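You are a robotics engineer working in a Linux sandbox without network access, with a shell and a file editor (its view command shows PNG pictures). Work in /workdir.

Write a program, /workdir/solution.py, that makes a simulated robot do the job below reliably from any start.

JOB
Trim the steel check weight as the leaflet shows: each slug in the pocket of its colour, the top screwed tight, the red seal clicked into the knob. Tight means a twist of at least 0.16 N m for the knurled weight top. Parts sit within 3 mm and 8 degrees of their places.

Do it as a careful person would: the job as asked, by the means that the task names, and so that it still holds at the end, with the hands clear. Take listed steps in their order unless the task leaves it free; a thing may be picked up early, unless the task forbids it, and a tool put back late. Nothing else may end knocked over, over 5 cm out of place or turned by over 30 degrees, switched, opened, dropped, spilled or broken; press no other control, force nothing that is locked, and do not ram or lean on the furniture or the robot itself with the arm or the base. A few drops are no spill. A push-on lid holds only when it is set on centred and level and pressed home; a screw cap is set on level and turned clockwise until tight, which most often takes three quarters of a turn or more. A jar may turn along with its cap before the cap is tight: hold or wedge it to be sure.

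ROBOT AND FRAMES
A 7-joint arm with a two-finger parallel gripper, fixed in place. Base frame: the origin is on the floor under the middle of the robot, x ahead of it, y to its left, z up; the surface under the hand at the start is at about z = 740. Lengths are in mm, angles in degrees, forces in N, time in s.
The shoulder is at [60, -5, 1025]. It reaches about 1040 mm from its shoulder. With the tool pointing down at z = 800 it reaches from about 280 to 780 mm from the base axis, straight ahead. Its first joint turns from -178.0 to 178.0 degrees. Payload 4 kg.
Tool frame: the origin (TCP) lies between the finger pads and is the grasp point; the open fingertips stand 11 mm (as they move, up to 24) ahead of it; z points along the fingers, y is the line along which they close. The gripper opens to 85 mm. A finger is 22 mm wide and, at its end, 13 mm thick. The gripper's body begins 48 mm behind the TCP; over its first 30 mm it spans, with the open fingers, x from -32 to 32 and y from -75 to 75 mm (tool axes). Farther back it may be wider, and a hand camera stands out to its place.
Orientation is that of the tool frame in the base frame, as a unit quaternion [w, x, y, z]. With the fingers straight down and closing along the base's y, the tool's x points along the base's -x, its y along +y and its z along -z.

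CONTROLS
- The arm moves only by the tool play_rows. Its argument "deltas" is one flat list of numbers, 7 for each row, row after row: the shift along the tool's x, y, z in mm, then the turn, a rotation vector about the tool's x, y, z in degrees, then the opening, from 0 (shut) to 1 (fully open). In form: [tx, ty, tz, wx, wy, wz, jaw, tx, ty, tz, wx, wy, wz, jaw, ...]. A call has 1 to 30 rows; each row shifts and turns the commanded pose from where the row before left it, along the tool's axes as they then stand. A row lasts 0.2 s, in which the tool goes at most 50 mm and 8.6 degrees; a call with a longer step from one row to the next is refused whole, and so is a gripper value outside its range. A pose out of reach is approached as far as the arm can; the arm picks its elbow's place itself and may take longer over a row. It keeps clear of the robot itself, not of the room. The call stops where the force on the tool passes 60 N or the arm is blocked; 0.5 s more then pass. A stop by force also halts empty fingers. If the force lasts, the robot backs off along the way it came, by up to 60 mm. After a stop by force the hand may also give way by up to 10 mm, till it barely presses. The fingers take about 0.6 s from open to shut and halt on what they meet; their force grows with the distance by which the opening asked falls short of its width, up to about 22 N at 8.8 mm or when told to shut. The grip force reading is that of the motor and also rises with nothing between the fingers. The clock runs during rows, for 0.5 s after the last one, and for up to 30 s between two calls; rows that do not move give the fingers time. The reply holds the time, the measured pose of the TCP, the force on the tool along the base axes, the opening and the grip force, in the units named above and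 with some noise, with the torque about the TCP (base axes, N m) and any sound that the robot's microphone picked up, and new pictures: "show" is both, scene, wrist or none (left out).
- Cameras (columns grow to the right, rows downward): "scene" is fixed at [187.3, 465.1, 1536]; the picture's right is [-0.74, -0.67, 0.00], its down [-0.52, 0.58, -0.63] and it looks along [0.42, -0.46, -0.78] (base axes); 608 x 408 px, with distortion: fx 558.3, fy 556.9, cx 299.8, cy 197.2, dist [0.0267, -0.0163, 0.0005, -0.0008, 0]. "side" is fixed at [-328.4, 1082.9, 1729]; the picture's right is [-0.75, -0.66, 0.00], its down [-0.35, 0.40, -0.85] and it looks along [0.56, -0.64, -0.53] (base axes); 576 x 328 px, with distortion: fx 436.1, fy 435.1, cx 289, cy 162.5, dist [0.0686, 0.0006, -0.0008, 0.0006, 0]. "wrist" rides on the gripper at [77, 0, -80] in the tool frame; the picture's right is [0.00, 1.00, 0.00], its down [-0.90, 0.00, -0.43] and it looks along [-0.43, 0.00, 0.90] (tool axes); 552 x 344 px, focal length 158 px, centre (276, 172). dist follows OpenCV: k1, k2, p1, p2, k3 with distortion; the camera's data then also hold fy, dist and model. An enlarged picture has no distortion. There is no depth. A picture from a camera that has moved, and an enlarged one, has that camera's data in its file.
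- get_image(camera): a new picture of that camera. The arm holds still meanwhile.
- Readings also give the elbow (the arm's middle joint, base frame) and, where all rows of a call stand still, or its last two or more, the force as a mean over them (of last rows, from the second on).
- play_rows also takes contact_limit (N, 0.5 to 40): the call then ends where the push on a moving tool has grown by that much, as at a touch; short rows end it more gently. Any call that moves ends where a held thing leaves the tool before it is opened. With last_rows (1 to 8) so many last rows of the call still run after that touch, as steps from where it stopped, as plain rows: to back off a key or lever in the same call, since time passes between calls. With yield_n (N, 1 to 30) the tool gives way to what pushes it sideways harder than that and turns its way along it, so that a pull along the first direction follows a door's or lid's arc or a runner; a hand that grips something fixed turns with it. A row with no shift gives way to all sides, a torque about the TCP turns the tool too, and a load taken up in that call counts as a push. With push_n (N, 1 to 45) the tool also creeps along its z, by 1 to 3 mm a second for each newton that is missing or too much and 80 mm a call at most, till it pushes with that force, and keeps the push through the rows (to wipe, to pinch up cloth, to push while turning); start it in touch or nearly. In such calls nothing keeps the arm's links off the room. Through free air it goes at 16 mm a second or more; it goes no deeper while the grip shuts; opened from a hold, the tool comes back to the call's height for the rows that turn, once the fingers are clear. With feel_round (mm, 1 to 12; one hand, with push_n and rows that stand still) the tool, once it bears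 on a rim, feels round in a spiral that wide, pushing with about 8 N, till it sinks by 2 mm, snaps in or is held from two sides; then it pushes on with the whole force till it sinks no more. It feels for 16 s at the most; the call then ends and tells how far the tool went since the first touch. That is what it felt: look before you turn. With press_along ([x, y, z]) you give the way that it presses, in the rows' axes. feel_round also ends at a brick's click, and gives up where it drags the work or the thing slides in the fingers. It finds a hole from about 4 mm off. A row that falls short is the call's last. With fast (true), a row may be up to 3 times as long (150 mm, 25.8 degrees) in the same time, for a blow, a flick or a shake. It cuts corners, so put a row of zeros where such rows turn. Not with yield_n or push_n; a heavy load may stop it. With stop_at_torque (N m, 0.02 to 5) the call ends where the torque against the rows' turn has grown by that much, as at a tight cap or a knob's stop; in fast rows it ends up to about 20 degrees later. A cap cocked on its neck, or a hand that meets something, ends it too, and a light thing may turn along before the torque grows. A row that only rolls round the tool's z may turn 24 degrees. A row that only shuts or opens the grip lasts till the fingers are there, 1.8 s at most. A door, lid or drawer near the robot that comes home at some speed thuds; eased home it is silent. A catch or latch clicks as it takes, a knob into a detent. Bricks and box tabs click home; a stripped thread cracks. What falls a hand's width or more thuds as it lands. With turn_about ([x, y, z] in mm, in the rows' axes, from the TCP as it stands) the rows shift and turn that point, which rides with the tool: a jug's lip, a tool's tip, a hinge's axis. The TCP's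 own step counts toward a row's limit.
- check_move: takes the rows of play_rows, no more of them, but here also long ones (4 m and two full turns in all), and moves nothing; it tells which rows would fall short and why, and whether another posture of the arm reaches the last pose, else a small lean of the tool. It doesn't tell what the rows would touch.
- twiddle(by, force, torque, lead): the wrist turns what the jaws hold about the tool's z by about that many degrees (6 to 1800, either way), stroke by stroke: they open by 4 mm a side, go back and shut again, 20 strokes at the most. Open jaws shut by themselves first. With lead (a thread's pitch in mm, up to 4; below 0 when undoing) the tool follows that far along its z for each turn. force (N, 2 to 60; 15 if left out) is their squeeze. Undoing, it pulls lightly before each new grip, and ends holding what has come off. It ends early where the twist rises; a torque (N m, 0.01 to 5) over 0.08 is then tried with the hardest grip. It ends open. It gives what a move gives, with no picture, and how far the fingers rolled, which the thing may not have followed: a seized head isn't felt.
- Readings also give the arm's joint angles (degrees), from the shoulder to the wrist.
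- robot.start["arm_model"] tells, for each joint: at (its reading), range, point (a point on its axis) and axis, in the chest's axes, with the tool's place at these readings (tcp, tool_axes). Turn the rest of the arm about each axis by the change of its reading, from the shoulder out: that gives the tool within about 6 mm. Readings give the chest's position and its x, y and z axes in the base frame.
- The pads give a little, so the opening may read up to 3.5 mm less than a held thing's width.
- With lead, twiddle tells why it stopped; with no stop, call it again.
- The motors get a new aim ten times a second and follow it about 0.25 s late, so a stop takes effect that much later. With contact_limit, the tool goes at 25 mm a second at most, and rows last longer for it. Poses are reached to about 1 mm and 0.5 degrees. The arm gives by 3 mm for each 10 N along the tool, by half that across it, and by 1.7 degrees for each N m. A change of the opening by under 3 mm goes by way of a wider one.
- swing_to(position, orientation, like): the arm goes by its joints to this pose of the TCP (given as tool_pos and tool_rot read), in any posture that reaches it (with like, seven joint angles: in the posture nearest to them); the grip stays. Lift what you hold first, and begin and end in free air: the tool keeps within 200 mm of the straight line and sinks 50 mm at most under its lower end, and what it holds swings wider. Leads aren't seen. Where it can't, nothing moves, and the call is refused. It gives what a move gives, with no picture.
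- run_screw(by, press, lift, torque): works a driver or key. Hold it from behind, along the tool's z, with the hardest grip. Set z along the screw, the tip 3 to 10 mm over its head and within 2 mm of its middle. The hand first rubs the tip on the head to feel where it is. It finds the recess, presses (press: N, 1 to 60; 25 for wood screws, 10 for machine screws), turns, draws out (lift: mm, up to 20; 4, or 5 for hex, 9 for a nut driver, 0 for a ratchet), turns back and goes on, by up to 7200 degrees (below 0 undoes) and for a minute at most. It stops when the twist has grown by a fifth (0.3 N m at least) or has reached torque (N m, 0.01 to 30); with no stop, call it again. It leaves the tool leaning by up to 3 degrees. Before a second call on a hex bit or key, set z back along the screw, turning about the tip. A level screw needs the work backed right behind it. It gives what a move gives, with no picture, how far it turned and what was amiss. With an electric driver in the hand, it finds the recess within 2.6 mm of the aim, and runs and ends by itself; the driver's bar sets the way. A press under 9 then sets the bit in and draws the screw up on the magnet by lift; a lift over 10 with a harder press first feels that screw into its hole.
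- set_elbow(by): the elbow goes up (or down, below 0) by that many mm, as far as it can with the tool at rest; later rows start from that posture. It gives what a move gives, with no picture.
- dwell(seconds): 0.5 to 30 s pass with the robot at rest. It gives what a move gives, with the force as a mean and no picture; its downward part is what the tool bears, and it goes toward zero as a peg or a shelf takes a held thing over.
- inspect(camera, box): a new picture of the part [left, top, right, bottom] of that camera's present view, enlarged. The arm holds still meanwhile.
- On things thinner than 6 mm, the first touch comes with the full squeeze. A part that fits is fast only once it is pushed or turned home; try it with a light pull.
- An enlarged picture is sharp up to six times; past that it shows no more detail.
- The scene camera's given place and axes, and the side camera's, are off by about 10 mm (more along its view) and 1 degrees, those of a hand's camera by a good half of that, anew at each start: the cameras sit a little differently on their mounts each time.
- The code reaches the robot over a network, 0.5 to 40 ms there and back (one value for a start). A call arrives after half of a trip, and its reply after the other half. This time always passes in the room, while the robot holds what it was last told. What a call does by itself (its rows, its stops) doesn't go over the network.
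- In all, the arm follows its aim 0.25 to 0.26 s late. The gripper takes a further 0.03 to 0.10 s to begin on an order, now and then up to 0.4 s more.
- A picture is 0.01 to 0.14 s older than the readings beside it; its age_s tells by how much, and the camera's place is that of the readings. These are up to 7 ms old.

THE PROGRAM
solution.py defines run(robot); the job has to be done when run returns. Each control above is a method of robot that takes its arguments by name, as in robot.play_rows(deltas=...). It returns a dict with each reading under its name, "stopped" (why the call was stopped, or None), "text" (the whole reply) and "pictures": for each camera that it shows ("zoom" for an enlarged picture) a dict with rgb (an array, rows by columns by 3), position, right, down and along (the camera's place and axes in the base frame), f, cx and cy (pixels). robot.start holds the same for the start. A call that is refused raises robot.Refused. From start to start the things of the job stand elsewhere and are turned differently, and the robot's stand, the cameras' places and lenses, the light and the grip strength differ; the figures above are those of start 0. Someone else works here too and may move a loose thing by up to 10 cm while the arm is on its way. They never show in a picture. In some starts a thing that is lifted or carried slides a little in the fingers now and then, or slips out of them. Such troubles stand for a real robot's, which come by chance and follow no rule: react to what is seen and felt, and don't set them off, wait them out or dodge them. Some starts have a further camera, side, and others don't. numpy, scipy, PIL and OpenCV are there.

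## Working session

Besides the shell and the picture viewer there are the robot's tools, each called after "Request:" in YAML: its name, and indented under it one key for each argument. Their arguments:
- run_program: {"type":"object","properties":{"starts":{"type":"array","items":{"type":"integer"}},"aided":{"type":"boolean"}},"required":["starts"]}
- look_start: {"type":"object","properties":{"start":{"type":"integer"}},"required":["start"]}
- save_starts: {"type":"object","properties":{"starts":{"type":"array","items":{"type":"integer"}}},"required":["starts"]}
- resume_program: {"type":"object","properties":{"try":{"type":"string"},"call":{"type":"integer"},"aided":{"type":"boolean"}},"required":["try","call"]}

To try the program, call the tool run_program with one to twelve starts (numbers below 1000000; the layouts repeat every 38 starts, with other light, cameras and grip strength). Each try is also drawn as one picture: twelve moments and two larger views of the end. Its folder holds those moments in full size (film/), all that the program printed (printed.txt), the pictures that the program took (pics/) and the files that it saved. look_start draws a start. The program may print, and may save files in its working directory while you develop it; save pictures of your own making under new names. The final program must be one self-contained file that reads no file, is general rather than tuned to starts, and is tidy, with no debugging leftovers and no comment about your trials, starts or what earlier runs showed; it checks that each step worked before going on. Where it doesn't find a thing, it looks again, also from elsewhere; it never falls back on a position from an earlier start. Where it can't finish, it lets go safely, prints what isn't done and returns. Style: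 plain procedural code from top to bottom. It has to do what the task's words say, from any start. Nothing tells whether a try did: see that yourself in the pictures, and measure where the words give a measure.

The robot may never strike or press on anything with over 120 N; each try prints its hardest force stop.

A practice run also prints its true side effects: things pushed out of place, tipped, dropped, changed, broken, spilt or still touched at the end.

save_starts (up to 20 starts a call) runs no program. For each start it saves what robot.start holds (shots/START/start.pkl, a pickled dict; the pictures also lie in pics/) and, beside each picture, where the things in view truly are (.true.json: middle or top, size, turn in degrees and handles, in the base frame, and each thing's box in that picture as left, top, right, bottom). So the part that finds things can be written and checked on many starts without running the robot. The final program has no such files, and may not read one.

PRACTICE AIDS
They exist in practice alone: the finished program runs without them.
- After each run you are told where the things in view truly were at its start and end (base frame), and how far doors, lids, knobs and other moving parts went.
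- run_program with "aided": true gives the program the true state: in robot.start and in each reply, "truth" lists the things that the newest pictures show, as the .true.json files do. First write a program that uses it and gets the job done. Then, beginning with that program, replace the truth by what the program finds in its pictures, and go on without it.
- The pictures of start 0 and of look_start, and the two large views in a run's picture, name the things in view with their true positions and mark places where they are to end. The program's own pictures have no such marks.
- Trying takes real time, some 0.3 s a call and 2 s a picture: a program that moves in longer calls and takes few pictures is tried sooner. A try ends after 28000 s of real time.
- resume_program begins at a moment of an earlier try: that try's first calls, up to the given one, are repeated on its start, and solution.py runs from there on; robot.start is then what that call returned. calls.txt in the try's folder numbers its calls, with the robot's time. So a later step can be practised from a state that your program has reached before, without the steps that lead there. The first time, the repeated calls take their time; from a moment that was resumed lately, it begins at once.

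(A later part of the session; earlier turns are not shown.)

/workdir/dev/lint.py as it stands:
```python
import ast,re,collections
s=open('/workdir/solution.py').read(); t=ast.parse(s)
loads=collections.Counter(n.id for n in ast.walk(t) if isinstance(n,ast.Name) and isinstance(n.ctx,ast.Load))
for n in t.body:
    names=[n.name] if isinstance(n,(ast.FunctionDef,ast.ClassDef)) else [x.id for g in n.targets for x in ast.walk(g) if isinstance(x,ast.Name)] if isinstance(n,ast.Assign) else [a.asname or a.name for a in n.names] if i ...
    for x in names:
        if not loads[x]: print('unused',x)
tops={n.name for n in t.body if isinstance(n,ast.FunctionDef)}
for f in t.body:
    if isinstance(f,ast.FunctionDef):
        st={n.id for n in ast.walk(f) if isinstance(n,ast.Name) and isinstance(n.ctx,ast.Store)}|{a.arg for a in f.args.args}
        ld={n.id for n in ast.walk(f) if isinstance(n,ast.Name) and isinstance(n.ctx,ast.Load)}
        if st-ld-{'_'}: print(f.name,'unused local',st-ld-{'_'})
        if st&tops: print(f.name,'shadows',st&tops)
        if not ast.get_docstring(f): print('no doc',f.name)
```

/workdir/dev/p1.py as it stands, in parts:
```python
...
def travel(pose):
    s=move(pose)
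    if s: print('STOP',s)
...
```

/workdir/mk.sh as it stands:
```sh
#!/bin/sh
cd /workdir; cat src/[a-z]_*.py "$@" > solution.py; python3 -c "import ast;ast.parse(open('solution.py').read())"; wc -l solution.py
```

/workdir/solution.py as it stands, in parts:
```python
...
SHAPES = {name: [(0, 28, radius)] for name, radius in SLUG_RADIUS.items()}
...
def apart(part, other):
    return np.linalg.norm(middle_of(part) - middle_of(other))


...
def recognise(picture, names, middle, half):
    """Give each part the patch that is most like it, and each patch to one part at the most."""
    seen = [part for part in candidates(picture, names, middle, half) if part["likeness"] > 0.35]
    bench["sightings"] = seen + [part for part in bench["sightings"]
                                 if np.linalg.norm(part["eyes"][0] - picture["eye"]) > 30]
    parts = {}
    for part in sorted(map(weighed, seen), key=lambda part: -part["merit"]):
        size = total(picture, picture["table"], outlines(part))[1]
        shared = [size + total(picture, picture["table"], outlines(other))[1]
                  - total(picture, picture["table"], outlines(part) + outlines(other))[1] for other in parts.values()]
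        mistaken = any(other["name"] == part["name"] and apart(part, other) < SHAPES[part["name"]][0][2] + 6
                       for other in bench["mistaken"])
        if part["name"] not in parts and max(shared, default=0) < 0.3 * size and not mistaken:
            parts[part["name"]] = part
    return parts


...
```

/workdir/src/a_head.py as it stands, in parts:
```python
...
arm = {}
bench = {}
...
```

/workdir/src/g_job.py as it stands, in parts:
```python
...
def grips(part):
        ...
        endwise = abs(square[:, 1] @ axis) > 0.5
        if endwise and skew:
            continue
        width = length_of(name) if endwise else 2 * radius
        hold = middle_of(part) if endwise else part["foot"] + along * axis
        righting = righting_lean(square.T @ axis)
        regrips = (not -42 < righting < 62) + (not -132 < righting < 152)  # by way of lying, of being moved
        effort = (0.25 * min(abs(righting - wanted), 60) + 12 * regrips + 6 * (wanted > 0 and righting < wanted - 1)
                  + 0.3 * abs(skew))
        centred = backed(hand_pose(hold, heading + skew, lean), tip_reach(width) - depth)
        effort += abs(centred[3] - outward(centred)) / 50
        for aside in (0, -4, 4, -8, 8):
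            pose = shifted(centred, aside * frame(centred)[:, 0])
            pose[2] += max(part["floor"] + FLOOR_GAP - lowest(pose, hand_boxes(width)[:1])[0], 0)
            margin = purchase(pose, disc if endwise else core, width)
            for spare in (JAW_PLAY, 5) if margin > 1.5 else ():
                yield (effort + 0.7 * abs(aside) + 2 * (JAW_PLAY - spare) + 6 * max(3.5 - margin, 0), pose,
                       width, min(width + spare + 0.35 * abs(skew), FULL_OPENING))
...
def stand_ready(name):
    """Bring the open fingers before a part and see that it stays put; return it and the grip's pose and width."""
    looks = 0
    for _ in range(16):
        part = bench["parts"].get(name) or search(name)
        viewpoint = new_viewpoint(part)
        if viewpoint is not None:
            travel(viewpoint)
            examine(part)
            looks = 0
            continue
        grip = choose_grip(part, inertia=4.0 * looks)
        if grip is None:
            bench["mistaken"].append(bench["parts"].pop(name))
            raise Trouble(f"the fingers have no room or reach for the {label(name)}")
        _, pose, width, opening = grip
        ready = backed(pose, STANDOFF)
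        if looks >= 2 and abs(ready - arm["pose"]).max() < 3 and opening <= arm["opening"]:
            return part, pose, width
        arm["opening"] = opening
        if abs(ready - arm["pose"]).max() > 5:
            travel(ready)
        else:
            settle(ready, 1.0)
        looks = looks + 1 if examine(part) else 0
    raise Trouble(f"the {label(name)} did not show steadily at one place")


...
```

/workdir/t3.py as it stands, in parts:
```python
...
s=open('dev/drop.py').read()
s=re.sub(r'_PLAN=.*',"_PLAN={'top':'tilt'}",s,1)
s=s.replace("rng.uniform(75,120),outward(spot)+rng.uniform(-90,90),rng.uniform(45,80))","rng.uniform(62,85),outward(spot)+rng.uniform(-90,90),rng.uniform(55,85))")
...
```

```bash
cd /workdir && grep -h "view joints\|SWING\|left out\|SHORT" runs/038_start{9,17,37}/log.txt | cut -c1-110 | awk 'NR<=24'; echo; grep "DROPPED" runs/038_start9/log.txt; echo ==37; sed -n '/DROPPED top/,$p' runs/038_start37/log.txt | grep -v "see seal" | cut -c1-130 | sed -n '1,34p'; echo ==3;  sed -n '/DROPPED top/,$p' runs/038_start3/log.txt | grep -v "see seal" | cut -c1-140 | grep -v "err \[ *-\?[0-9][0-9][0-9]" | sed -n '1,60p'
```

```text
[  0.0 c0] SWING [ 505.2 -123.2 1080.   -13.7   15. ] [-25.8, 32.4, -56.2, 81.7, 26.9, 79.9, 149.2]
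[ 78.0 c56] SWING [ 427.2 -296.5 1080.   -34.8   15. ] [-6.3, 36.9, 40.9, 87.5, 40.4, 60.4, -102.5]
[ 87.2 c66]   view joints [-36.7, 5.2, -1.7, 103.8, -0.1, 51.1, 0.2]
[ 91.7 c74]   view joints [-10.9, 13.7, -10.1, 93.8, 15.7, 56.7, -40.1]
[ 98.2 c82]   view joints [-61.4, 13.1, 6.9, 94.3, -14.9, 56.7, 39.6]
[103.0 c90]   view joints [-35.3, 9.5, -0.3, 99.1, -0.2, 51.5, 0.3]
[108.5 c98]   view joints [1.2, 32.7, -3.0, 64.4, 14.8, 67.6, -42.1]
[117.1 c106]   view joints [-73.7, 32.9, -1.9, 63.8, -11.9, 67.9, 40.4]
[123.7 c114]   view joints [-36.3, 20.1, -1.7, 84.7, 0.6, 55.3, -0.2]
[  0.0 c0] SWING [ 267.2  446.1 1080.    59.1   15. ] [85.5, 7.5, -1.6, 85.2, 0.2, 87.4, 92.9]
[ 80.0 c57] SWING [ 414.3  314.2 1080.    37.2   15. ] [-27.5, 43.4, -13.5, 72.7, -50.1, 89.2, 117.9]
[ 90.2 c67]   view joints [37.0, 2.0, 0.5, 107.3, -0.5, 50.6, 0.9]
[ 95.2 c75]   view joints [62.4, 8.1, -12.9, 100.6, 16.6, 56.8, -45.2]
[101.7 c83]   view joints [12.7, 7.3, 14.0, 101.6, -16.8, 56.5, 45.8]
[107.4 c91]   view joints [36.9, 2.0, 0.0, 107.3, 0.0, 50.7, 0.1]
[113.0 c99]   view joints [73.9, 27.1, -8.1, 74.2, 19.1, 65.3, -49.5]
[120.3 c107]   view joints [-1.1, 26.4, 5.4, 75.1, -17.6, 64.6, 48.4]
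[126.4 c115]   view joints [35.5, 12.5, -1.4, 94.8, 0.2, 52.6, 0.2]
[  0.0 c0] SWING [ 295.8 -427.7 1080.   -55.3   15. ] [-78.6, 6.6, 0.7, 90.8, -0.1, 82.6, -100.6]
[ 90.3 c70] SWING [ 432.  -289.4 1080.   -33.8   15. ] [28.5, 26.4, 15.9, 96.9, 61.1, 52.3, -106.6]
[ 99.9 c80]   view joints [-34.5, 2.9, -0.6, 106.8, 0.2, 50.3, -0.1]
[104.3 c88]   view joints [-10.0, 8.5, -14.4, 100.5, 17.2, 56.3, -45.5]
[110.5 c96]   view joints [-57.8, 7.8, 14.5, 101.1, -17.2, 56.7, 45.9]
[115.0 c104]   view joints [-34.1, 2.6, 0.0, 106.6, -0.3, 50.8, 0.6]

[ 61.5 c53] DROPPED red tilt [ 335.4 -509.   804.4 -121.8   58. ]
[231.0 c202] DROPPED yellow carry [ 443.6 -269.1  898.3  -36.5    8. ]
==37
[373.7 c298] DROPPED top tilt [ 371.3 -485.6  819.7   11.    72.7]
[376.3 c299] >> Trying the top again: dropped on purpose
[376.3 c300]    joints set_elbow [-99.7, 68.0, -14.2, 81.8, -60.6, 72.7, 145.1] [ 334.5 -493.   831.8   11.    72.7]
[383.8 c303]   proud top None
[386.5 c311]   see top mid [ 315.5 -518.6  770.7] ax [0.77, 0.28, -0.57] q 0.67 n1 err [ 0.5 -0.6 -0.3] tilt 125
[392.5 c314]   see top mid [ 314.2 -516.1  770.7] ax [0.78, 0.25, -0.57] q 0.62 n2 err [-0.8  1.9 -0.3] tilt 125
[396.9 c317]   see top mid [ 313.3 -517.2  770.7] ax [0.76, 0.31, -0.57] q 0.92 n3 err [-1.7  0.8 -0.3] tilt 125
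[404.4 c320]   see top mid [ 302.4 -521.   767.9] ax [0.0, 0.0, -1.0] q 0.42 n4 err [-12.6  -3.   -3.1] tilt 125
[407.7 c323]   see top mid [ 313.9 -518.1  770.7] ax [0.77, 0.29, -0.57] q 0.61 n5 err [-1.1 -0.1 -0.3] tilt 125
[411.4 c326]   see top mid [ 301.5 -521.8  767.9] ax [0.0, 0.0, -1.0] q 0.43 n5 err [-13.5  -3.8  -3.1] tilt 125
[414.7 c329]   see top mid [ 313.7 -517.5  770.7] ax [0.77, 0.29, -0.57] q 0.61 n5 err [-1.3  0.5 -0.3] tilt 125
[418.4 c332]   see top mid [ 301.3 -522.1  767.9] ax [0.0, 0.0, -1.0] q 0.43 n5 err [-13.7  -4.1  -3.1] tilt 125
[421.9 c335]   see top mid [ 314.  -518.   770.7] ax [0.76, 0.29, -0.57] q 0.61 n5 err [-1.   0.  -0.3] tilt 125
[425.5 c338]   see top mid [ 301.5 -522.   767.9] ax [0.0, 0.0, -1.0] q 0.43 n5 err [-13.5  -4.   -3.1] tilt 125
[428.8 c341]   see top mid [ 313.9 -517.9  770.7] ax [0.77, 0.29, -0.57] q 0.61 n5 err [-1.1  0.1 -0.3] tilt 125
[432.4 c344]   see top mid [ 301.1 -521.7  767.9] ax [0.0, 0.0, -1.0] q 0.43 n5 err [-13.9  -3.7  -3.1] tilt 125
[435.8 c347]   see top mid [ 313.8 -517.8  770.7] ax [0.77, 0.29, -0.57] q 0.60 n5 err [-1.2  0.2 -0.3] tilt 125
[439.3 c350]   see top mid [ 302.4 -521.7  767.9] ax [0.0, 0.0, -1.0] q 0.43 n5 err [-12.6  -3.7  -3.1] tilt 125
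[442.8 c353]   see top mid [ 314.  -517.9  770.7] ax [0.77, 0.29, -0.57] q 0.61 n5 err [-1.   0.1 -0.3] tilt 125
[446.4 c356]   see top mid [ 301.5 -521.4  767.9] ax [0.0, 0.0, -1.0] q 0.43 n5 err [-13.5  -3.4  -3.1] tilt 125
[449.7 c359]   see top mid [ 314.  -517.8  770.7] ax [0.77, 0.29, -0.57] q 0.60 n5 err [-1.   0.2 -0.3] tilt 125
[449.7 c359] >> Trying the top again: the top did not show steadily at one place
[449.7 c360]    joints set_elbow [-47.6, 70.8, 26.4, 32.1, -3.4, 100.9, 46.8] [ 327.4 -528.6  836.4  -15.   -30. ]
[455.2 c363]   proud top None
[459.3 c366]   see top mid [ 301.  -520.7  767.9] ax [0.0, 0.0, -1.0] q 0.43 n5 err [-14.   -2.7  -3.1] tilt 125
[466.1 c369]   see top mid [ 313.3 -517.5  770.7] ax [0.78, 0.26, -0.57] q 0.79 n6 err [-1.7  0.5 -0.3] tilt 125
[473.9 c372]   see top mid [ 301.2 -522.   767.9] ax [0.0, 0.0, -1.0] q 0.43 n6 err [-13.8  -4.   -3.1] tilt 125
[477.2 c375]   see top mid [ 314.2 -518.   770.7] ax [0.76, 0.3, -0.57] q 0.62 n6 err [-0.8  0.  -0.3] tilt 125
[480.8 c378]   see top mid [ 301.9 -521.   767.9] ax [0.0, 0.0, -1.0] q 0.43 n6 err [-13.1  -3.   -3.1] tilt 125
[484.1 c381]   see top mid [ 314.2 -518.   770.7] ax [0.77, 0.29, -0.57] q 0.61 n6 err [-0.8  0.  -0.3] tilt 125
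[487.7 c384]   see top mid [ 301.2 -522.1  767.9] ax [0.0, 0.0, -1.0] q 0.43 n6 err [-13.8  -4.1  -3.1] tilt 125
[491.0 c387]   see top mid [ 314.1 -518.   770.7] ax [0.77, 0.28, -0.57] q 0.61 n6 err [-0.9 -0.  -0.3] tilt 125
[494.6 c390]   see top mid [ 301.4 -521.8  767.9] ax [0.0, 0.0, -1.0] q 0.43 n6 err [-13.6  -3.8  -3.1] tilt 125
[498.0 c393]   see top mid [ 314.2 -517.7  770.7] ax [0.76, 0.29, -0.57] q 0.62 n6 err [-0.8  0.3 -0.3] tilt 125
==3
[457.3 c338] DROPPED top tilt [ 593.  -132.8  818.9   73.4   62.2]
[459.9 c339] >> Trying the top again: dropped on purpose
[459.9 c340]    joints set_elbow [-50.8, 67.3, -14.1, 66.5, -41.4, 82.6, 134.7] [ 582.6 -166.8  837.    73.4   62.2]
[465.3 c343]   proud top None
[468.1 c351]   see top mid [ 594.2 -220.5  770.7] ax [-0.52, 0.64, -0.57] q 0.68 n1 err [ 0.2  0.5 -0.3] tilt 125
[474.3 c354]   see top mid [ 594.  -222.2  770.7] ax [-0.53, 0.62, -0.57] q 0.80 n2 err [ 0.  -1.2 -0.3] tilt 125
[478.6 c357]   see top mid [ 594.5 -221.8  770.7] ax [-0.53, 0.63, -0.57] q 0.76 n3 err [ 0.5 -0.8 -0.3] tilt 125
[483.0 c360]   see top mid [ 594.1 -221.6  770.7] ax [-0.52, 0.64, -0.57] q 0.69 n4 err [ 0.1 -0.6 -0.3] tilt 125
[485.4 c363]   see top mid [ 594.2 -221.2  770.7] ax [-0.52, 0.64, -0.57] q 0.70 n4 err [ 0.2 -0.2 -0.3] tilt 125
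[490.2 c366]   feel False [ 0.8  0.1 -0. ]
[492.8 c368] picked top [ 594.7 -221.7  816.9  -50.9   20. ] held [21.8 -0.   3.2] w 71.9 cpu 4.2
[492.8 c368]   approach None
[492.8 c369]    stop: row 7: the held thing left the tool; th None [581.8, -226.5, 847.6] [-1.3, -1.2, -0.2] [0.18, -0.12, 0.01]
[496.9 c370] >> Trying the top again: the top has left the fingers
[498.2 c372]    joints set_elbow [-7.9, 43.8, 23.1, 82.6, -14.9, 51.9, -31.4] [ 581.8 -226.5  847.6  -64.8    6.5]
[504.8 c375]   proud top None
[507.8 c383]   see top mid [ 553.4 -228.3  770.7] ax [0.77, 0.28, -0.57] q 0.55 n1 err [ 1.4 -1.3 -0.3] tilt 125
[525.0 c407]   see top mid [ 553.3 -227.9  770.7] ax [0.77, 0.28, -0.57] q 0.51 n4 err [ 1.3 -0.9 -0.3] tilt 125
[531.2 c415]   see top mid [ 557.1 -236.   770.7] ax [0.77, 0.29, -0.57] q 0.39 n5 err [ 5.1 -9.  -0.3] tilt 125
[554.4 c442]   see top mid [587.8 425.  775.8] ax [1.0, -0.03, 0.0] q 0.36 n1 err [ 35.8 652.    4.8] tilt 125
[559.4 c450]   see top mid [ 554.7 -233.3  770.7] ax [0.77, 0.28, -0.57] q 0.50 n5 err [ 2.7 -6.3 -0.3] tilt 125
[571.7 c466]   see top mid [ 553.2 -227.5  770.7] ax [0.78, 0.26, -0.57] q 0.53 n5 err [ 1.2 -0.5 -0.3] tilt 125
[642.9 c552] >> Trying the top again: the fingers have no room or reach for the top
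[647.9 c555]   proud top None
[686.7 c611] >> Trying the top again: the top was not found
[686.7 c612]    joints set_elbow [-6.6, 25.8, -24.2, 78.8, 14.1, 58.0, -9.8] [ 634.2   89.3 1048.8    8.9   20. ]
[691.9 c615]   proud top None
[694.5 c623]   see top mid [ 553.2 -228.   770.7] ax [0.78, 0.26, -0.57] q 0.57 n5 err [ 1.2 -1.  -0.3] tilt 125
[699.3 c631]   see top mid [ 553.7 -230.   770.7] ax [0.78, 0.26, -0.57] q 0.49 n6 err [ 1.7 -3.  -0.3] tilt 125
[710.0 c647]   see top mid [ 553.6 -228.6  770.7] ax [0.78, 0.26, -0.57] q 0.50 n7 err [ 1.6 -1.6 -0.3] tilt 125
[736.4 c674]   see top mid [ 551.6 -227.2  770.7] ax [0.78, 0.25, -0.57] q 0.76 n8 err [-0.4 -0.2 -0.3] tilt 125
[738.7 c677]   see top mid [ 551.5 -226.8  770.7] ax [0.78, 0.26, -0.57] q 0.76 n8 err [-0.5  0.2 -0.3] tilt 125
[742.6 c679]   feel False [ 0.1 -1.2 -0.6]
[744.1 c681]    SHORT clock: 746.1 tool_pos: [558.1, -226.6, 833.9] tool_rot: [-0.163, -0.158, 0.973, -0.036] wrist_force: [2.9, -0.9, 15.8]
[746.1 c681] >> Trying the top again: the top has left the fingers
[748.5 c683]    stop: row 3: the held thing left the tool; th None [557.2, -217.8, 831.3] [2.2, 1.4, 1.9] [-0.1, 0.04, 0.01]
[749.5 c683] >> Trying the top again: stopped in row 3: the held thing left the tool; the commanded pose is now the measured one
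[754.3 c686]   proud top None
[757.3 c694]   see top mid [ 537.2 -195.2  770.7] ax [0.8, -0.18, -0.57] q 0.54 n1 err [ 0.2 -0.2 -0.3] tilt 125
[762.3 c702]   see top mid [ 536.8 -196.4  770.7] ax [0.8, -0.17, -0.57] q 0.52 n2 err [-0.2 -1.4 -0.3] tilt 125
[773.1 c718]   see top mid [ 537.  -194.4  770.7] ax [0.8, -0.19, -0.57] q 0.73 n3 err [-0.   0.6 -0.3] tilt 125
[884.4 c858] >> Trying the top again: the fingers have no room or reach for the top
[884.4 c859]    joints set_elbow [-20.6, 64.7, -13.3, 38.3, 14.5, 58.1, -5.4] [ 817.4 -228.4  850.7  -16.6   20. ]
[891.5 c862]   proud top None
[928.2 c918] >> Trying the top again: the top was not found
[928.2 c919]    joints set_elbow [3.1, 33.0, -20.0, 65.9, 15.8, 63.7, -14.3] [ 678.3  143.6 1050.     8.9   20. ]
[934.0 c922]   proud top None
[936.9 c930]   see top mid [ 537.5 -194.7  770.7] ax [0.79, -0.21, -0.57] q 0.63 n4 err [ 0.5  0.3 -0.3] tilt 125
[1005.8 c1011]   see top mid [588.6 418.  775.8] ax [1.0, -0.02, 0.0] q 0.41 n1 err [ 51.6 613.    4.8] tilt 125
[1047.3 c1062]   see top mid [584.6 470.3 775.8] ax [0.09, 1.0, 0.0] q 0.36 n1 err [ 47.6 665.3   4.8] tilt 125
[1058.6 c1073]   see top mid [589.5 417.7 775.8] ax [1.0, -0.05, 0.0] q 0.42 n1 err [ 52.5 612.7   4.8] tilt 125
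[1141.4 c1180] >> Trying the top again: the fingers have no room or reach for the top
[1141.4 c1181]    joints set_elbow [-6.1, 24.5, -9.6, 78.5, 2.1, 57.7, 5.9] [ 640.7   18.8 1048.9    8.9   20. ]
[1148.4 c1184]   proud top None
[1186.7 c1240] >> Trying the top again: the top was not found
[1190.9 c1243]   proud top None
[1193.9 c1251]   see top mid [ 537.2 -194.5  770.7] ax [0.8, -0.18, -0.57] q 0.73 n6 err [ 0.2  0.5 -0.3] tilt 125
[1250.0 c1313] >> Trying the top again: the fingers have no room or reach for the top
[1250.0 c1314]    joints set_elbow [-31.6, 56.1, -4.7, 82.5, -85.7, 28.9, 119.4] [ 777.2 -209.2  824.8   15.    50. ]
[1259.6 c1317]   proud top None
```

```bash
cd /workdir && python3 - <<'E'
from dev.ed import *
sub('g','''        if abs(ready - arm["pose"]).max() > 5:
            travel(ready)
''','''        if looks and abs(ready - arm["pose"]).max() > 25:  # so as not to go to and fro between two grips
            bench["tried poses"].append(arm["pose"].copy())
        if abs(ready - arm["pose"]).max() > 5:
            travel(ready)
''')
sub('g','''                  + 0.3 * abs(skew))
''','''                  + 0.3 * abs(skew) + (name == "top") * max(-10 - lean, 0))  # steel shows badly from low down
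''')
E
sed -i "s/^_PLAN=.*/_PLAN={'top':'tilt'}/" dev/drop.py; ./mk.sh dev/trace.py dev/drop.py; sed -n '/picked top/,$p' runs/038_start3/log.txt | grep -A3 "c679\|c368" | cut -c1-260 | head; grep -h "picked top\|set down" runs/038_start{0,7,17}/log.txt | cut -c1-120
```

```text
1670 solution.py
[492.8 c368] picked top [ 594.7 -221.7  816.9  -50.9   20. ] held [21.8 -0.   3.2] w 71.9 cpu 4.2
[492.8 c368]   approach None
[492.8 c369]    stop: row 7: the held thing left the tool; th None [581.8, -226.5, 847.6] [-1.3, -1.2, -0.2] [0.18, -0.12, 0.01]
[496.9 c370] >> Trying the top again: the top has left the fingers
[498.2 c372]    joints set_elbow [-7.9, 43.8, 23.1, 82.6, -14.9, 51.9, -31.4] [ 581.8 -226.5  847.6  -64.8    6.5]
--
[742.6 c679]   feel False [ 0.1 -1.2 -0.6]
[744.1 c681]    SHORT clock: 746.1 tool_pos: [558.1, -226.6, 833.9] tool_rot: [-0.163, -0.158, 0.973, -0.036] wrist_force: [2.9, -0.9, 15.8] moment: [0.41, 0.1, -0.15] grip_width: 14.1 grip_force: 20.4 joint angles: [-11.9, 54.7, 13.1, 63.0, 2.3, 77.4, -141.3]
[746.1 c681] >> Trying the top again: the top has left the fingers
[748.5 c683]    stop: row 3: the held thing left the tool; th None [557.2, -217.8, 831.3] [2.2, 1.4, 1.9] [-0.1, 0.04, 0.01]
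[162.8 c136] set down [509.8 398.7 790.8 137.1  60.3] cpu 4.2
[317.9 c253] set down [678.3 -21.3 812.7  -1.7   0.2] cpu 10.0
[382.4 c299] picked top [558.6 -54.7 840.7   0.    0. ] held [-0.8  0.  65.5] w 36.0 cpu 0.8
[432.3 c333] picked top [ 601.7 -163.9  817.1   93.5   50. ] held [14.5 -0.  26.9] w 72.0 cpu 4.2
[448.6 c338] set down [ 597.2 -187.9  802.8  -76.5  -39.8] cpu 0.6
[462.9 c349] picked top [ 589.8 -154.7  841.6  -15.     0. ] held [-0.3 -0.  66.7] w 36.0 cpu 1.4
[716.7 c523] set down [584.8 -42.1 784.2  61.5  59.9] cpu 2.6
[163.6 c133] set down [561.  -17.5 808.9 -57.5 -39.8] cpu 0.6
[338.0 c258] set down [663.2 120.8 811.6 -76.2 -20.1] cpu 7.6
[391.2 c283] set down [705.3  60.9 813.4 -80.  -39.8] cpu 0.8
[433.1 c315] picked top [649.3 -27.8 841.3  -0.    0. ] held [-0.6 -0.  66.3] w 35.8 cpu 0.7
[468.5 c341] picked top [658.3 135.2 841.4  15.    0. ] held [-0.3 -0.  66.5] w 35.5 cpu 3.3
[282.9 c252] picked top [598.5 238.7 841.1  30.    0. ] held [ 0.5 -0.  66. ] w 35.8 cpu 0.7
[319.5 c278] picked top [643.   81.3 841.3  15.    0. ] held [-0.8  0.  65.7] w 35.8 cpu 3.2
```

Request:
run_program:
  starts: [37,3,9,14,22,30]
  aided: true

```text
start 37: the program ran to its end; ended at 506 s after 373 calls; force stops 0; side effects: none; picture: runs/039_start37/film.png
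truly, at the start (base frame, mm): red tipped slug middle [620.0, -312.0, 754.0], turned -4.0 degrees; blue tipped slug middle [436.0, -176.0, 754.0], turned 97.0 degrees; green tipped slug middle [553.0, -342.0, 754.0], turned -113.0 degrees; yellow tipped slug middle [386.0, -301.0, 754.0], turned -12.0 degrees; knurled weight top middle [431.0, -383.0, 768.0], turned 133.0 degrees; red seal middle [479.0, -146.0, 748.0], turned 14.0 degrees; red plug middle [-145.0, -378.0, 747.0], turned 45.0 degrees
truly, at the end (base frame, mm): red tipped slug middle [495.0, -279.0, 834.0], turned -7.0 degrees; blue tipped slug middle [477.0, -297.0, 834.0], turned 92.0 degrees; green tipped slug middle [460.0, -279.0, 834.0], turned -118.0 degrees; yellow tipped slug middle [477.0, -262.0, 834.0], turned -74.0 degrees; knurled weight top middle [477.0, -279.0, 852.0], turned -114.0 degrees; red seal middle [477.0, -279.0, 883.0], turned 29.0 degrees; check weight body middle [477.0, -279.0, 788.0], turned -135.0 degrees; slug holder middle [590.0, -180.0, 747.0], turned -135.0 degrees; check weight leaflet middle [632.0, -506.0, 873.0], turned -137.0 degrees
Trying the top again: dropped on purpose
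The top was screwed on by 3.0 turns, to 0.40 N m.
Done: the slugs are in their pockets, the top is tight and the seal has clicked in.

start 3: the program ran to its end; ended at 673 s after 577 calls; force stops 0; side effects: none; picture: runs/039_start3/film.png
truly, at the start (base frame, mm): red tipped slug middle [724.0, 43.0, 754.0], turned 155.0 degrees; blue tipped slug middle [867.0, 288.0, 754.0], turned -78.0 degrees; green tipped slug middle [552.0, 68.0, 754.0], turned 150.0 degrees; yellow tipped slug middle [690.0, 172.0, 754.0], turned -66.0 degrees; knurled weight top middle [675.0, -50.0, 768.0], turned -50.0 degrees; red seal middle [766.0, 70.0, 748.0], turned -46.0 degrees; pan carrier middle [575.0, 455.0, 748.0], turned -85.0 degrees
truly, at the end (base frame, mm): red tipped slug middle [648.0, 102.0, 834.0], turned 163.0 degrees; blue tipped slug middle [647.0, 77.0, 834.0], turned 15.0 degrees; green tipped slug middle [622.0, 77.0, 834.0], turned 142.0 degrees; yellow tipped slug middle [622.0, 103.0, 834.0], turned -90.0 degrees; knurled weight top middle [635.0, 90.0, 852.0], turned -101.0 degrees; red seal middle [635.0, 90.0, 882.0], turned -82.0 degrees; check weight body middle [635.0, 90.0, 788.0], turned -90.0 degrees; slug holder middle [645.0, 240.0, 747.0], turned -90.0 degrees; check weight leaflet middle [904.0, 48.0, 873.0], turned -87.0 degrees
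Trying the top again: dropped on purpose
Trying the top again: the fingers have no room or reach for the top
Trying the top again: the top was not found
The top was screwed on by 3.0 turns, to 0.40 N m.
Done: the slugs are in their pockets, the top is tight and the seal has clicked in.

start 9: the program ran to its end; ended at 424 s after 324 calls; force stops 0; side effects: none; picture: runs/039_start9/film.png
truly, at the start (base frame, mm): red tipped slug middle [361.0, -267.0, 754.0], turned 134.0 degrees; blue tipped slug middle [698.0, -104.0, 754.0], turned 118.0 degrees; green tipped slug middle [591.0, -355.0, 754.0], turned -13.0 degrees; yellow tipped slug middle [378.0, -325.0, 754.0], turned 104.0 degrees; knurled weight top middle [425.0, -414.0, 768.0], turned -103.0 degrees; red seal middle [526.0, -197.0, 748.0], turned -161.0 degrees; pan carrier middle [728.0, -14.0, 748.0], turned -130.0 degrees; slug holder middle [626.0, -215.0, 747.0], turned -135.0 degrees; check weight body middle [513.0, -314.0, 788.0], turned -135.0 degrees
truly, at the end (base frame, mm): red tipped slug middle [531.0, -314.0, 834.0], turned 145.0 degrees; blue tipped slug middle [512.0, -332.0, 834.0], turned 99.0 degrees; green tipped slug middle [495.0, -314.0, 834.0], turned -19.0 degrees; yellow tipped slug middle [513.0, -297.0, 834.0], turned 119.0 degrees; knurled weight top middle [513.0, -314.0, 852.0], turned -151.0 degrees; red seal middle [513.0, -314.0, 882.0], turned -151.0 degrees; check weight body middle [513.0, -314.0, 788.0], turned -135.0 degrees; check weight leaflet middle [683.0, -507.0, 873.0], turned -136.0 degrees; slug holder middle [626.0, -215.0, 747.0], turned -135.0 degrees
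Trying the top again: dropped on purpose
The top was screwed on by 3.0 turns, to 0.32 N m.
Done: the slugs are in their pockets, the top is tight and the seal has clicked in.

start 14: the program ran to its end; ended at 964 s after 908 calls; force stops 0; side effects: none; picture: runs/039_start14/film.png
truly, at the start (base frame, mm): red tipped slug middle [718.0, -7.0, 754.0], turned -178.0 degrees; blue tipped slug middle [568.0, 332.0, 754.0], turned -58.0 degrees; green tipped slug middle [645.0, -70.0, 754.0], turned -52.0 degrees; yellow tipped slug middle [668.0, 336.0, 754.0], turned 14.0 degrees; knurled weight top middle [526.0, 131.0, 768.0], turned -154.0 degrees; red seal middle [669.0, -20.0, 748.0], turned -153.0 degrees; pan carrier middle [575.0, 455.0, 748.0], turned -85.0 degrees; slug holder middle [645.0, 240.0, 747.0], turned -90.0 degrees
truly, at the end (base frame, mm): red tipped slug middle [647.0, 102.0, 834.0], turned -167.0 degrees; blue tipped slug middle [648.0, 77.0, 834.0], turned -79.0 degrees; green tipped slug middle [623.0, 78.0, 834.0], turned -45.0 degrees; yellow tipped slug middle [623.0, 103.0, 834.0], turned -3.0 degrees; knurled weight top middle [635.0, 90.0, 852.0], turned -100.0 degrees; red seal middle [635.0, 90.0, 882.0], turned -115.0 degrees; check weight body middle [635.0, 90.0, 788.0], turned -90.0 degrees; slug holder middle [645.0, 240.0, 747.0], turned -90.0 degrees; check weight leaflet middle [894.0, 59.0, 873.0], turned -93.0 degrees
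Trying the top again: dropped on purpose
Trying the top again: the fingers have no room or reach for the top
Trying the top again: the top was not found
Trying the top again: the fingers have no room or reach for the top
Trying the top again: the top was not found
Trying the top again: no clear way for the hand was found
The top was screwed on by 3.0 turns, to 0.53 N m.
Done: the slugs are in their pockets, the top is tight and the seal has clicked in.

start 22: the program ran to its end; ended at 503 s after 405 calls; force stops 0; side effects: none; picture: runs/039_start22/film.png
truly, at the start (base frame, mm): red tipped slug middle [409.0, 560.0, 754.0], turned 114.0 degrees; blue tipped slug middle [169.0, 692.0, 754.0], turned -138.0 degrees; green tipped slug middle [265.0, 577.0, 754.0], turned -117.0 degrees; yellow tipped slug middle [337.0, 700.0, 754.0], turned -103.0 degrees; knurled weight top middle [346.0, 385.0, 768.0], turned 83.0 degrees; red seal middle [196.0, 727.0, 748.0], turned -153.0 degrees; red plug middle [413.0, -110.0, 747.0], turned 135.0 degrees
truly, at the end (base frame, mm): red tipped slug middle [315.0, 531.0, 834.0], turned 118.0 degrees; blue tipped slug middle [332.0, 513.0, 834.0], turned -117.0 degrees; green tipped slug middle [314.0, 495.0, 834.0], turned -160.0 degrees; yellow tipped slug middle [297.0, 513.0, 834.0], turned -70.0 degrees; knurled weight top middle [315.0, 513.0, 852.0], turned 165.0 degrees; red seal middle [315.0, 513.0, 882.0], turned -164.0 degrees; check weight body middle [315.0, 513.0, 788.0], turned -45.0 degrees; slug holder middle [216.0, 626.0, 747.0], turned -45.0 degrees; check weight leaflet middle [504.0, 719.0, 873.0], turned -48.0 degrees
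Trying the blue slug again: the blue slug has left the fingers
Trying the top again: dropped on purpose
The top was screwed on by 3.0 turns, to 0.37 N m.
Done: the slugs are in their pockets, the top is tight and the seal has clicked in.

start 30: the program ran to its end; ended at 1090 s after 1012 calls; force stops 0; side effects: none; picture: runs/039_start30/film.png
truly, at the start (base frame, mm): red tipped slug middle [624.0, 110.0, 754.0], turned 117.0 degrees; blue tipped slug middle [640.0, 228.0, 754.0], turned 66.0 degrees; green tipped slug middle [609.0, 160.0, 754.0], turned -16.0 degrees; yellow tipped slug middle [826.0, 139.0, 754.0], turned -113.0 degrees; knurled weight top middle [762.0, 5.0, 768.0], turned -145.0 degrees; red seal middle [686.0, 278.0, 748.0], turned -139.0 degrees; check weight body middle [735.0, 190.0, 788.0], turned -90.0 degrees
truly, at the end (base frame, mm): red tipped slug middle [748.0, 203.0, 834.0], turned 118.0 degrees; blue tipped slug middle [748.0, 178.0, 834.0], turned 80.0 degrees; green tipped slug middle [723.0, 177.0, 834.0], turned -17.0 degrees; yellow tipped slug middle [723.0, 202.0, 834.0], turned -56.0 degrees; knurled weight top middle [735.0, 190.0, 852.0], turned 158.0 degrees; red seal middle [735.0, 190.0, 882.0], turned -105.0 degrees; check weight body middle [735.0, 190.0, 788.0], turned -90.0 degrees; slug holder middle [745.0, 340.0, 747.0], turned -90.0 degrees; check weight leaflet middle [1004.0, 151.0, 873.0], turned -92.0 degrees
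Trying the top again: dropped on purpose
Trying the top again: the fingers have no room or reach for the top
Trying the top again: the top was not found
Trying the top again: the fingers have no room or reach for the top
Trying the top again: the top was not found
Trying the top again: no clear way for the hand was found
The top was screwed on by 3.0 turns, to 0.51 N m.
Done: the slugs are in their pockets, the top is tight and the seal has clicked in.
```

```bash
cd /workdir && for r in 14 30; do echo == $r; sed -n '/DROPPED top/,$p' runs/039_start$r/log.txt | grep -v "see seal\|cpu\|set_elbow\|proud" | grep -v "err \[ *-\?[0-9][0-9][0-9]\| -\?[0-9][0-9][0-9]\.[0-9]* *-\?[0-9.]* *\] tilt" | cut -c1-125 | head -22; done
```

```text
== 14
[185.9 c150] DROPPED top tilt [569.1 -23.6 817.6  67.6  72. ]
[188.6 c151] >> Trying the top again: dropped on purpose
[198.9 c163]   see top mid [534.5 -42.5 770.9] ax [0.6, -0.56, -0.57] q 0.56 n1 err [-0.5  1.5 -0.1] tilt 125
[204.4 c171]   see top mid [534.3 -41.2 770.9] ax [0.65, -0.5, -0.57] q 0.78 n2 err [-0.7  2.8 -0.1] tilt 125
[311.2 c292] >> Trying the top again: the fingers have no room or reach for the top
[371.7 c355] >> Trying the top again: the top was not found
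[379.6 c366]   see top mid [526.1 -32.5 776.1] ax [-0.23, 0.97, 0.0] q 0.36 n5 err [-8.9 11.5  5.1] tilt 125
[385.0 c374]   see top mid [534.3 -41.9 770.9] ax [0.62, -0.53, -0.57] q 0.77 n6 err [-0.7  2.1 -0.1] tilt 125
[392.3 c377]   see top mid [533.8 -43.5 770.9] ax [0.6, -0.56, -0.57] q 0.78 n7 err [-1.2  0.5 -0.1] tilt 125
[393.8 c379]   see top mid [533.9 -43.5 770.9] ax [0.59, -0.56, -0.57] q 0.78 n7 err [-1.1  0.5 -0.1] tilt 125
[397.8 c381]   feel False [-0.3  0.8  0.2]
[400.5 c383]   approach None
[406.7 c386]    stop: row 16: the force on the tool changed b None [611.1, -77.3, 784.4] [-0.4, 0.5, -2.6] [0.04, -0.05, 0.01
[410.4 c386]   feel True [1.5 0.2 7.8] foot [ -11.  -151.9  -60.2]
[417.5 c391]   see top mid [615.  -70.8 770.9] ax [-0.51, -0.64, -0.57] q 0.51 n1 err [10.  13.2 -5.1] tilt 90
[513.2 c509] >> Trying the top again: the fingers have no room or reach for the top
[667.0 c690] >> Trying the top again: the top was not found
[675.8 c702]   see top mid [604.8 -83.3 776.1] ax [-0.59, -0.81, 0.0] q 0.50 n8 err [-0.2  0.7  0.1] tilt 90
[680.9 c710]   see top mid [605.8 -84.1 776.1] ax [-0.69, -0.72, 0.0] q 0.68 n9 err [ 0.8 -0.1  0.1] tilt 90
[688.4 c713]   see top mid [606.4 -83.3 776.1] ax [-0.64, -0.77, 0.0] q 0.55 n9 err [1.4 0.7 0.1] tilt 90
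[692.7 c716]   see top mid [608.4 -80.8 776.1] ax [-0.64, -0.77, 0.0] q 0.47 n9 err [3.4 3.2 0.1] tilt 90
[698.8 c720]   feel False [1.2 0.2 0.4]
== 30
[191.0 c156] DROPPED top tilt [641.9  60.7 809.3  64.2  69.4]
[193.6 c157] >> Trying the top again: dropped on purpose
[205.7 c169]   see top mid [644.2  52.6 771.2] ax [-0.55, -0.61, -0.57] q 0.76 n1 err [2.2 1.6 0.2] tilt 125
[421.0 c405] >> Trying the top again: the fingers have no room or reach for the top
[474.0 c464] >> Trying the top again: the top was not found
[482.4 c475]   see top mid [644.2  54.  771.2] ax [-0.58, -0.58, -0.57] q 0.39 n7 err [2.2 3.  0.2] tilt 125
[487.8 c483]   see top mid [644.5  51.8 771.2] ax [-0.53, -0.62, -0.57] q 0.81 n8 err [2.5 0.8 0.2] tilt 125
[494.2 c486]   see top mid [643.2  51.7 771.2] ax [-0.55, -0.61, -0.57] q 0.78 n9 err [1.2 0.7 0.2] tilt 125
[496.7 c489]   see top mid [643.2  52.  771.2] ax [-0.55, -0.61, -0.57] q 0.78 n9 err [1.2 1.  0.2] tilt 125
[500.7 c491]   feel False [0.2 0.3 0.9]
[503.3 c493]   approach None
[512.2 c496]    stop: row 16: the force on the tool changed b None [641.2, 52.4, 784.8] [-0.2, 1.3, -2.8] [0.07, -0.02, 0.01]
[515.9 c496]   feel True [0.1 0.7 7.1] foot [ -85.8 -120.   -60.8]
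[522.9 c501]   see top mid [638.6  47.8 776.4] ax [-0.4, -0.92, 0.0] q 0.52 n1 err [1.6 3.8 0.4] tilt 90
[688.5 c678] >> Trying the top again: the fingers have no room or reach for the top
[795.4 c796] >> Trying the top again: the top was not found
[805.2 c808]   see top mid [635.8  44.3 776.4] ax [-0.36, -0.93, 0.0] q 0.58 n8 err [-1.2  0.3  0.4] tilt 90
[810.4 c816]   see top mid [637.2  43.4 776.4] ax [-0.47, -0.88, 0.0] q 0.73 n9 err [ 0.2 -0.6  0.4] tilt 90
[817.6 c819]   see top mid [638.7  48.  776.4] ax [-0.41, -0.91, 0.0] q 0.52 n9 err [1.7 4.  0.4] tilt 90
[820.0 c822]   see top mid [638.5  47.6 776.4] ax [-0.4, -0.91, 0.0] q 0.53 n9 err [1.5 3.6 0.4] tilt 90
[824.0 c824]   feel False [0.6 0.3 0.4]
[826.8 c826]   approach [115.7 -29.9   7. ]
```

```bash
cd /workdir && python3 - <<'E'
from dev.ed import *
sub('e','''        mistaken = any(other["name"] == part["name"] and apart(part, other) < SHAPES[part["name"]][0][2] + 6
                       for other in bench["mistaken"])
        if part["name"] not in parts and max(shared, default=0) < 0.3 * size and not mistaken:
''','''        letdowns = sum(other["name"] == part["name"] and apart(part, other) < SHAPES[part["name"]][0][2] + 6
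                       for other in bench["mistaken"])
        if part["name"] not in parts and max(shared, default=0) < 0.3 * size and letdowns < 2:
''')
E
./mk.sh; python3 dev/lint.py | grep -v "no doc"; awk 'length>120' solution.py; ./mk.sh dev/trace.py
```

```text
1569 solution.py
unused run
1631 solution.py
```

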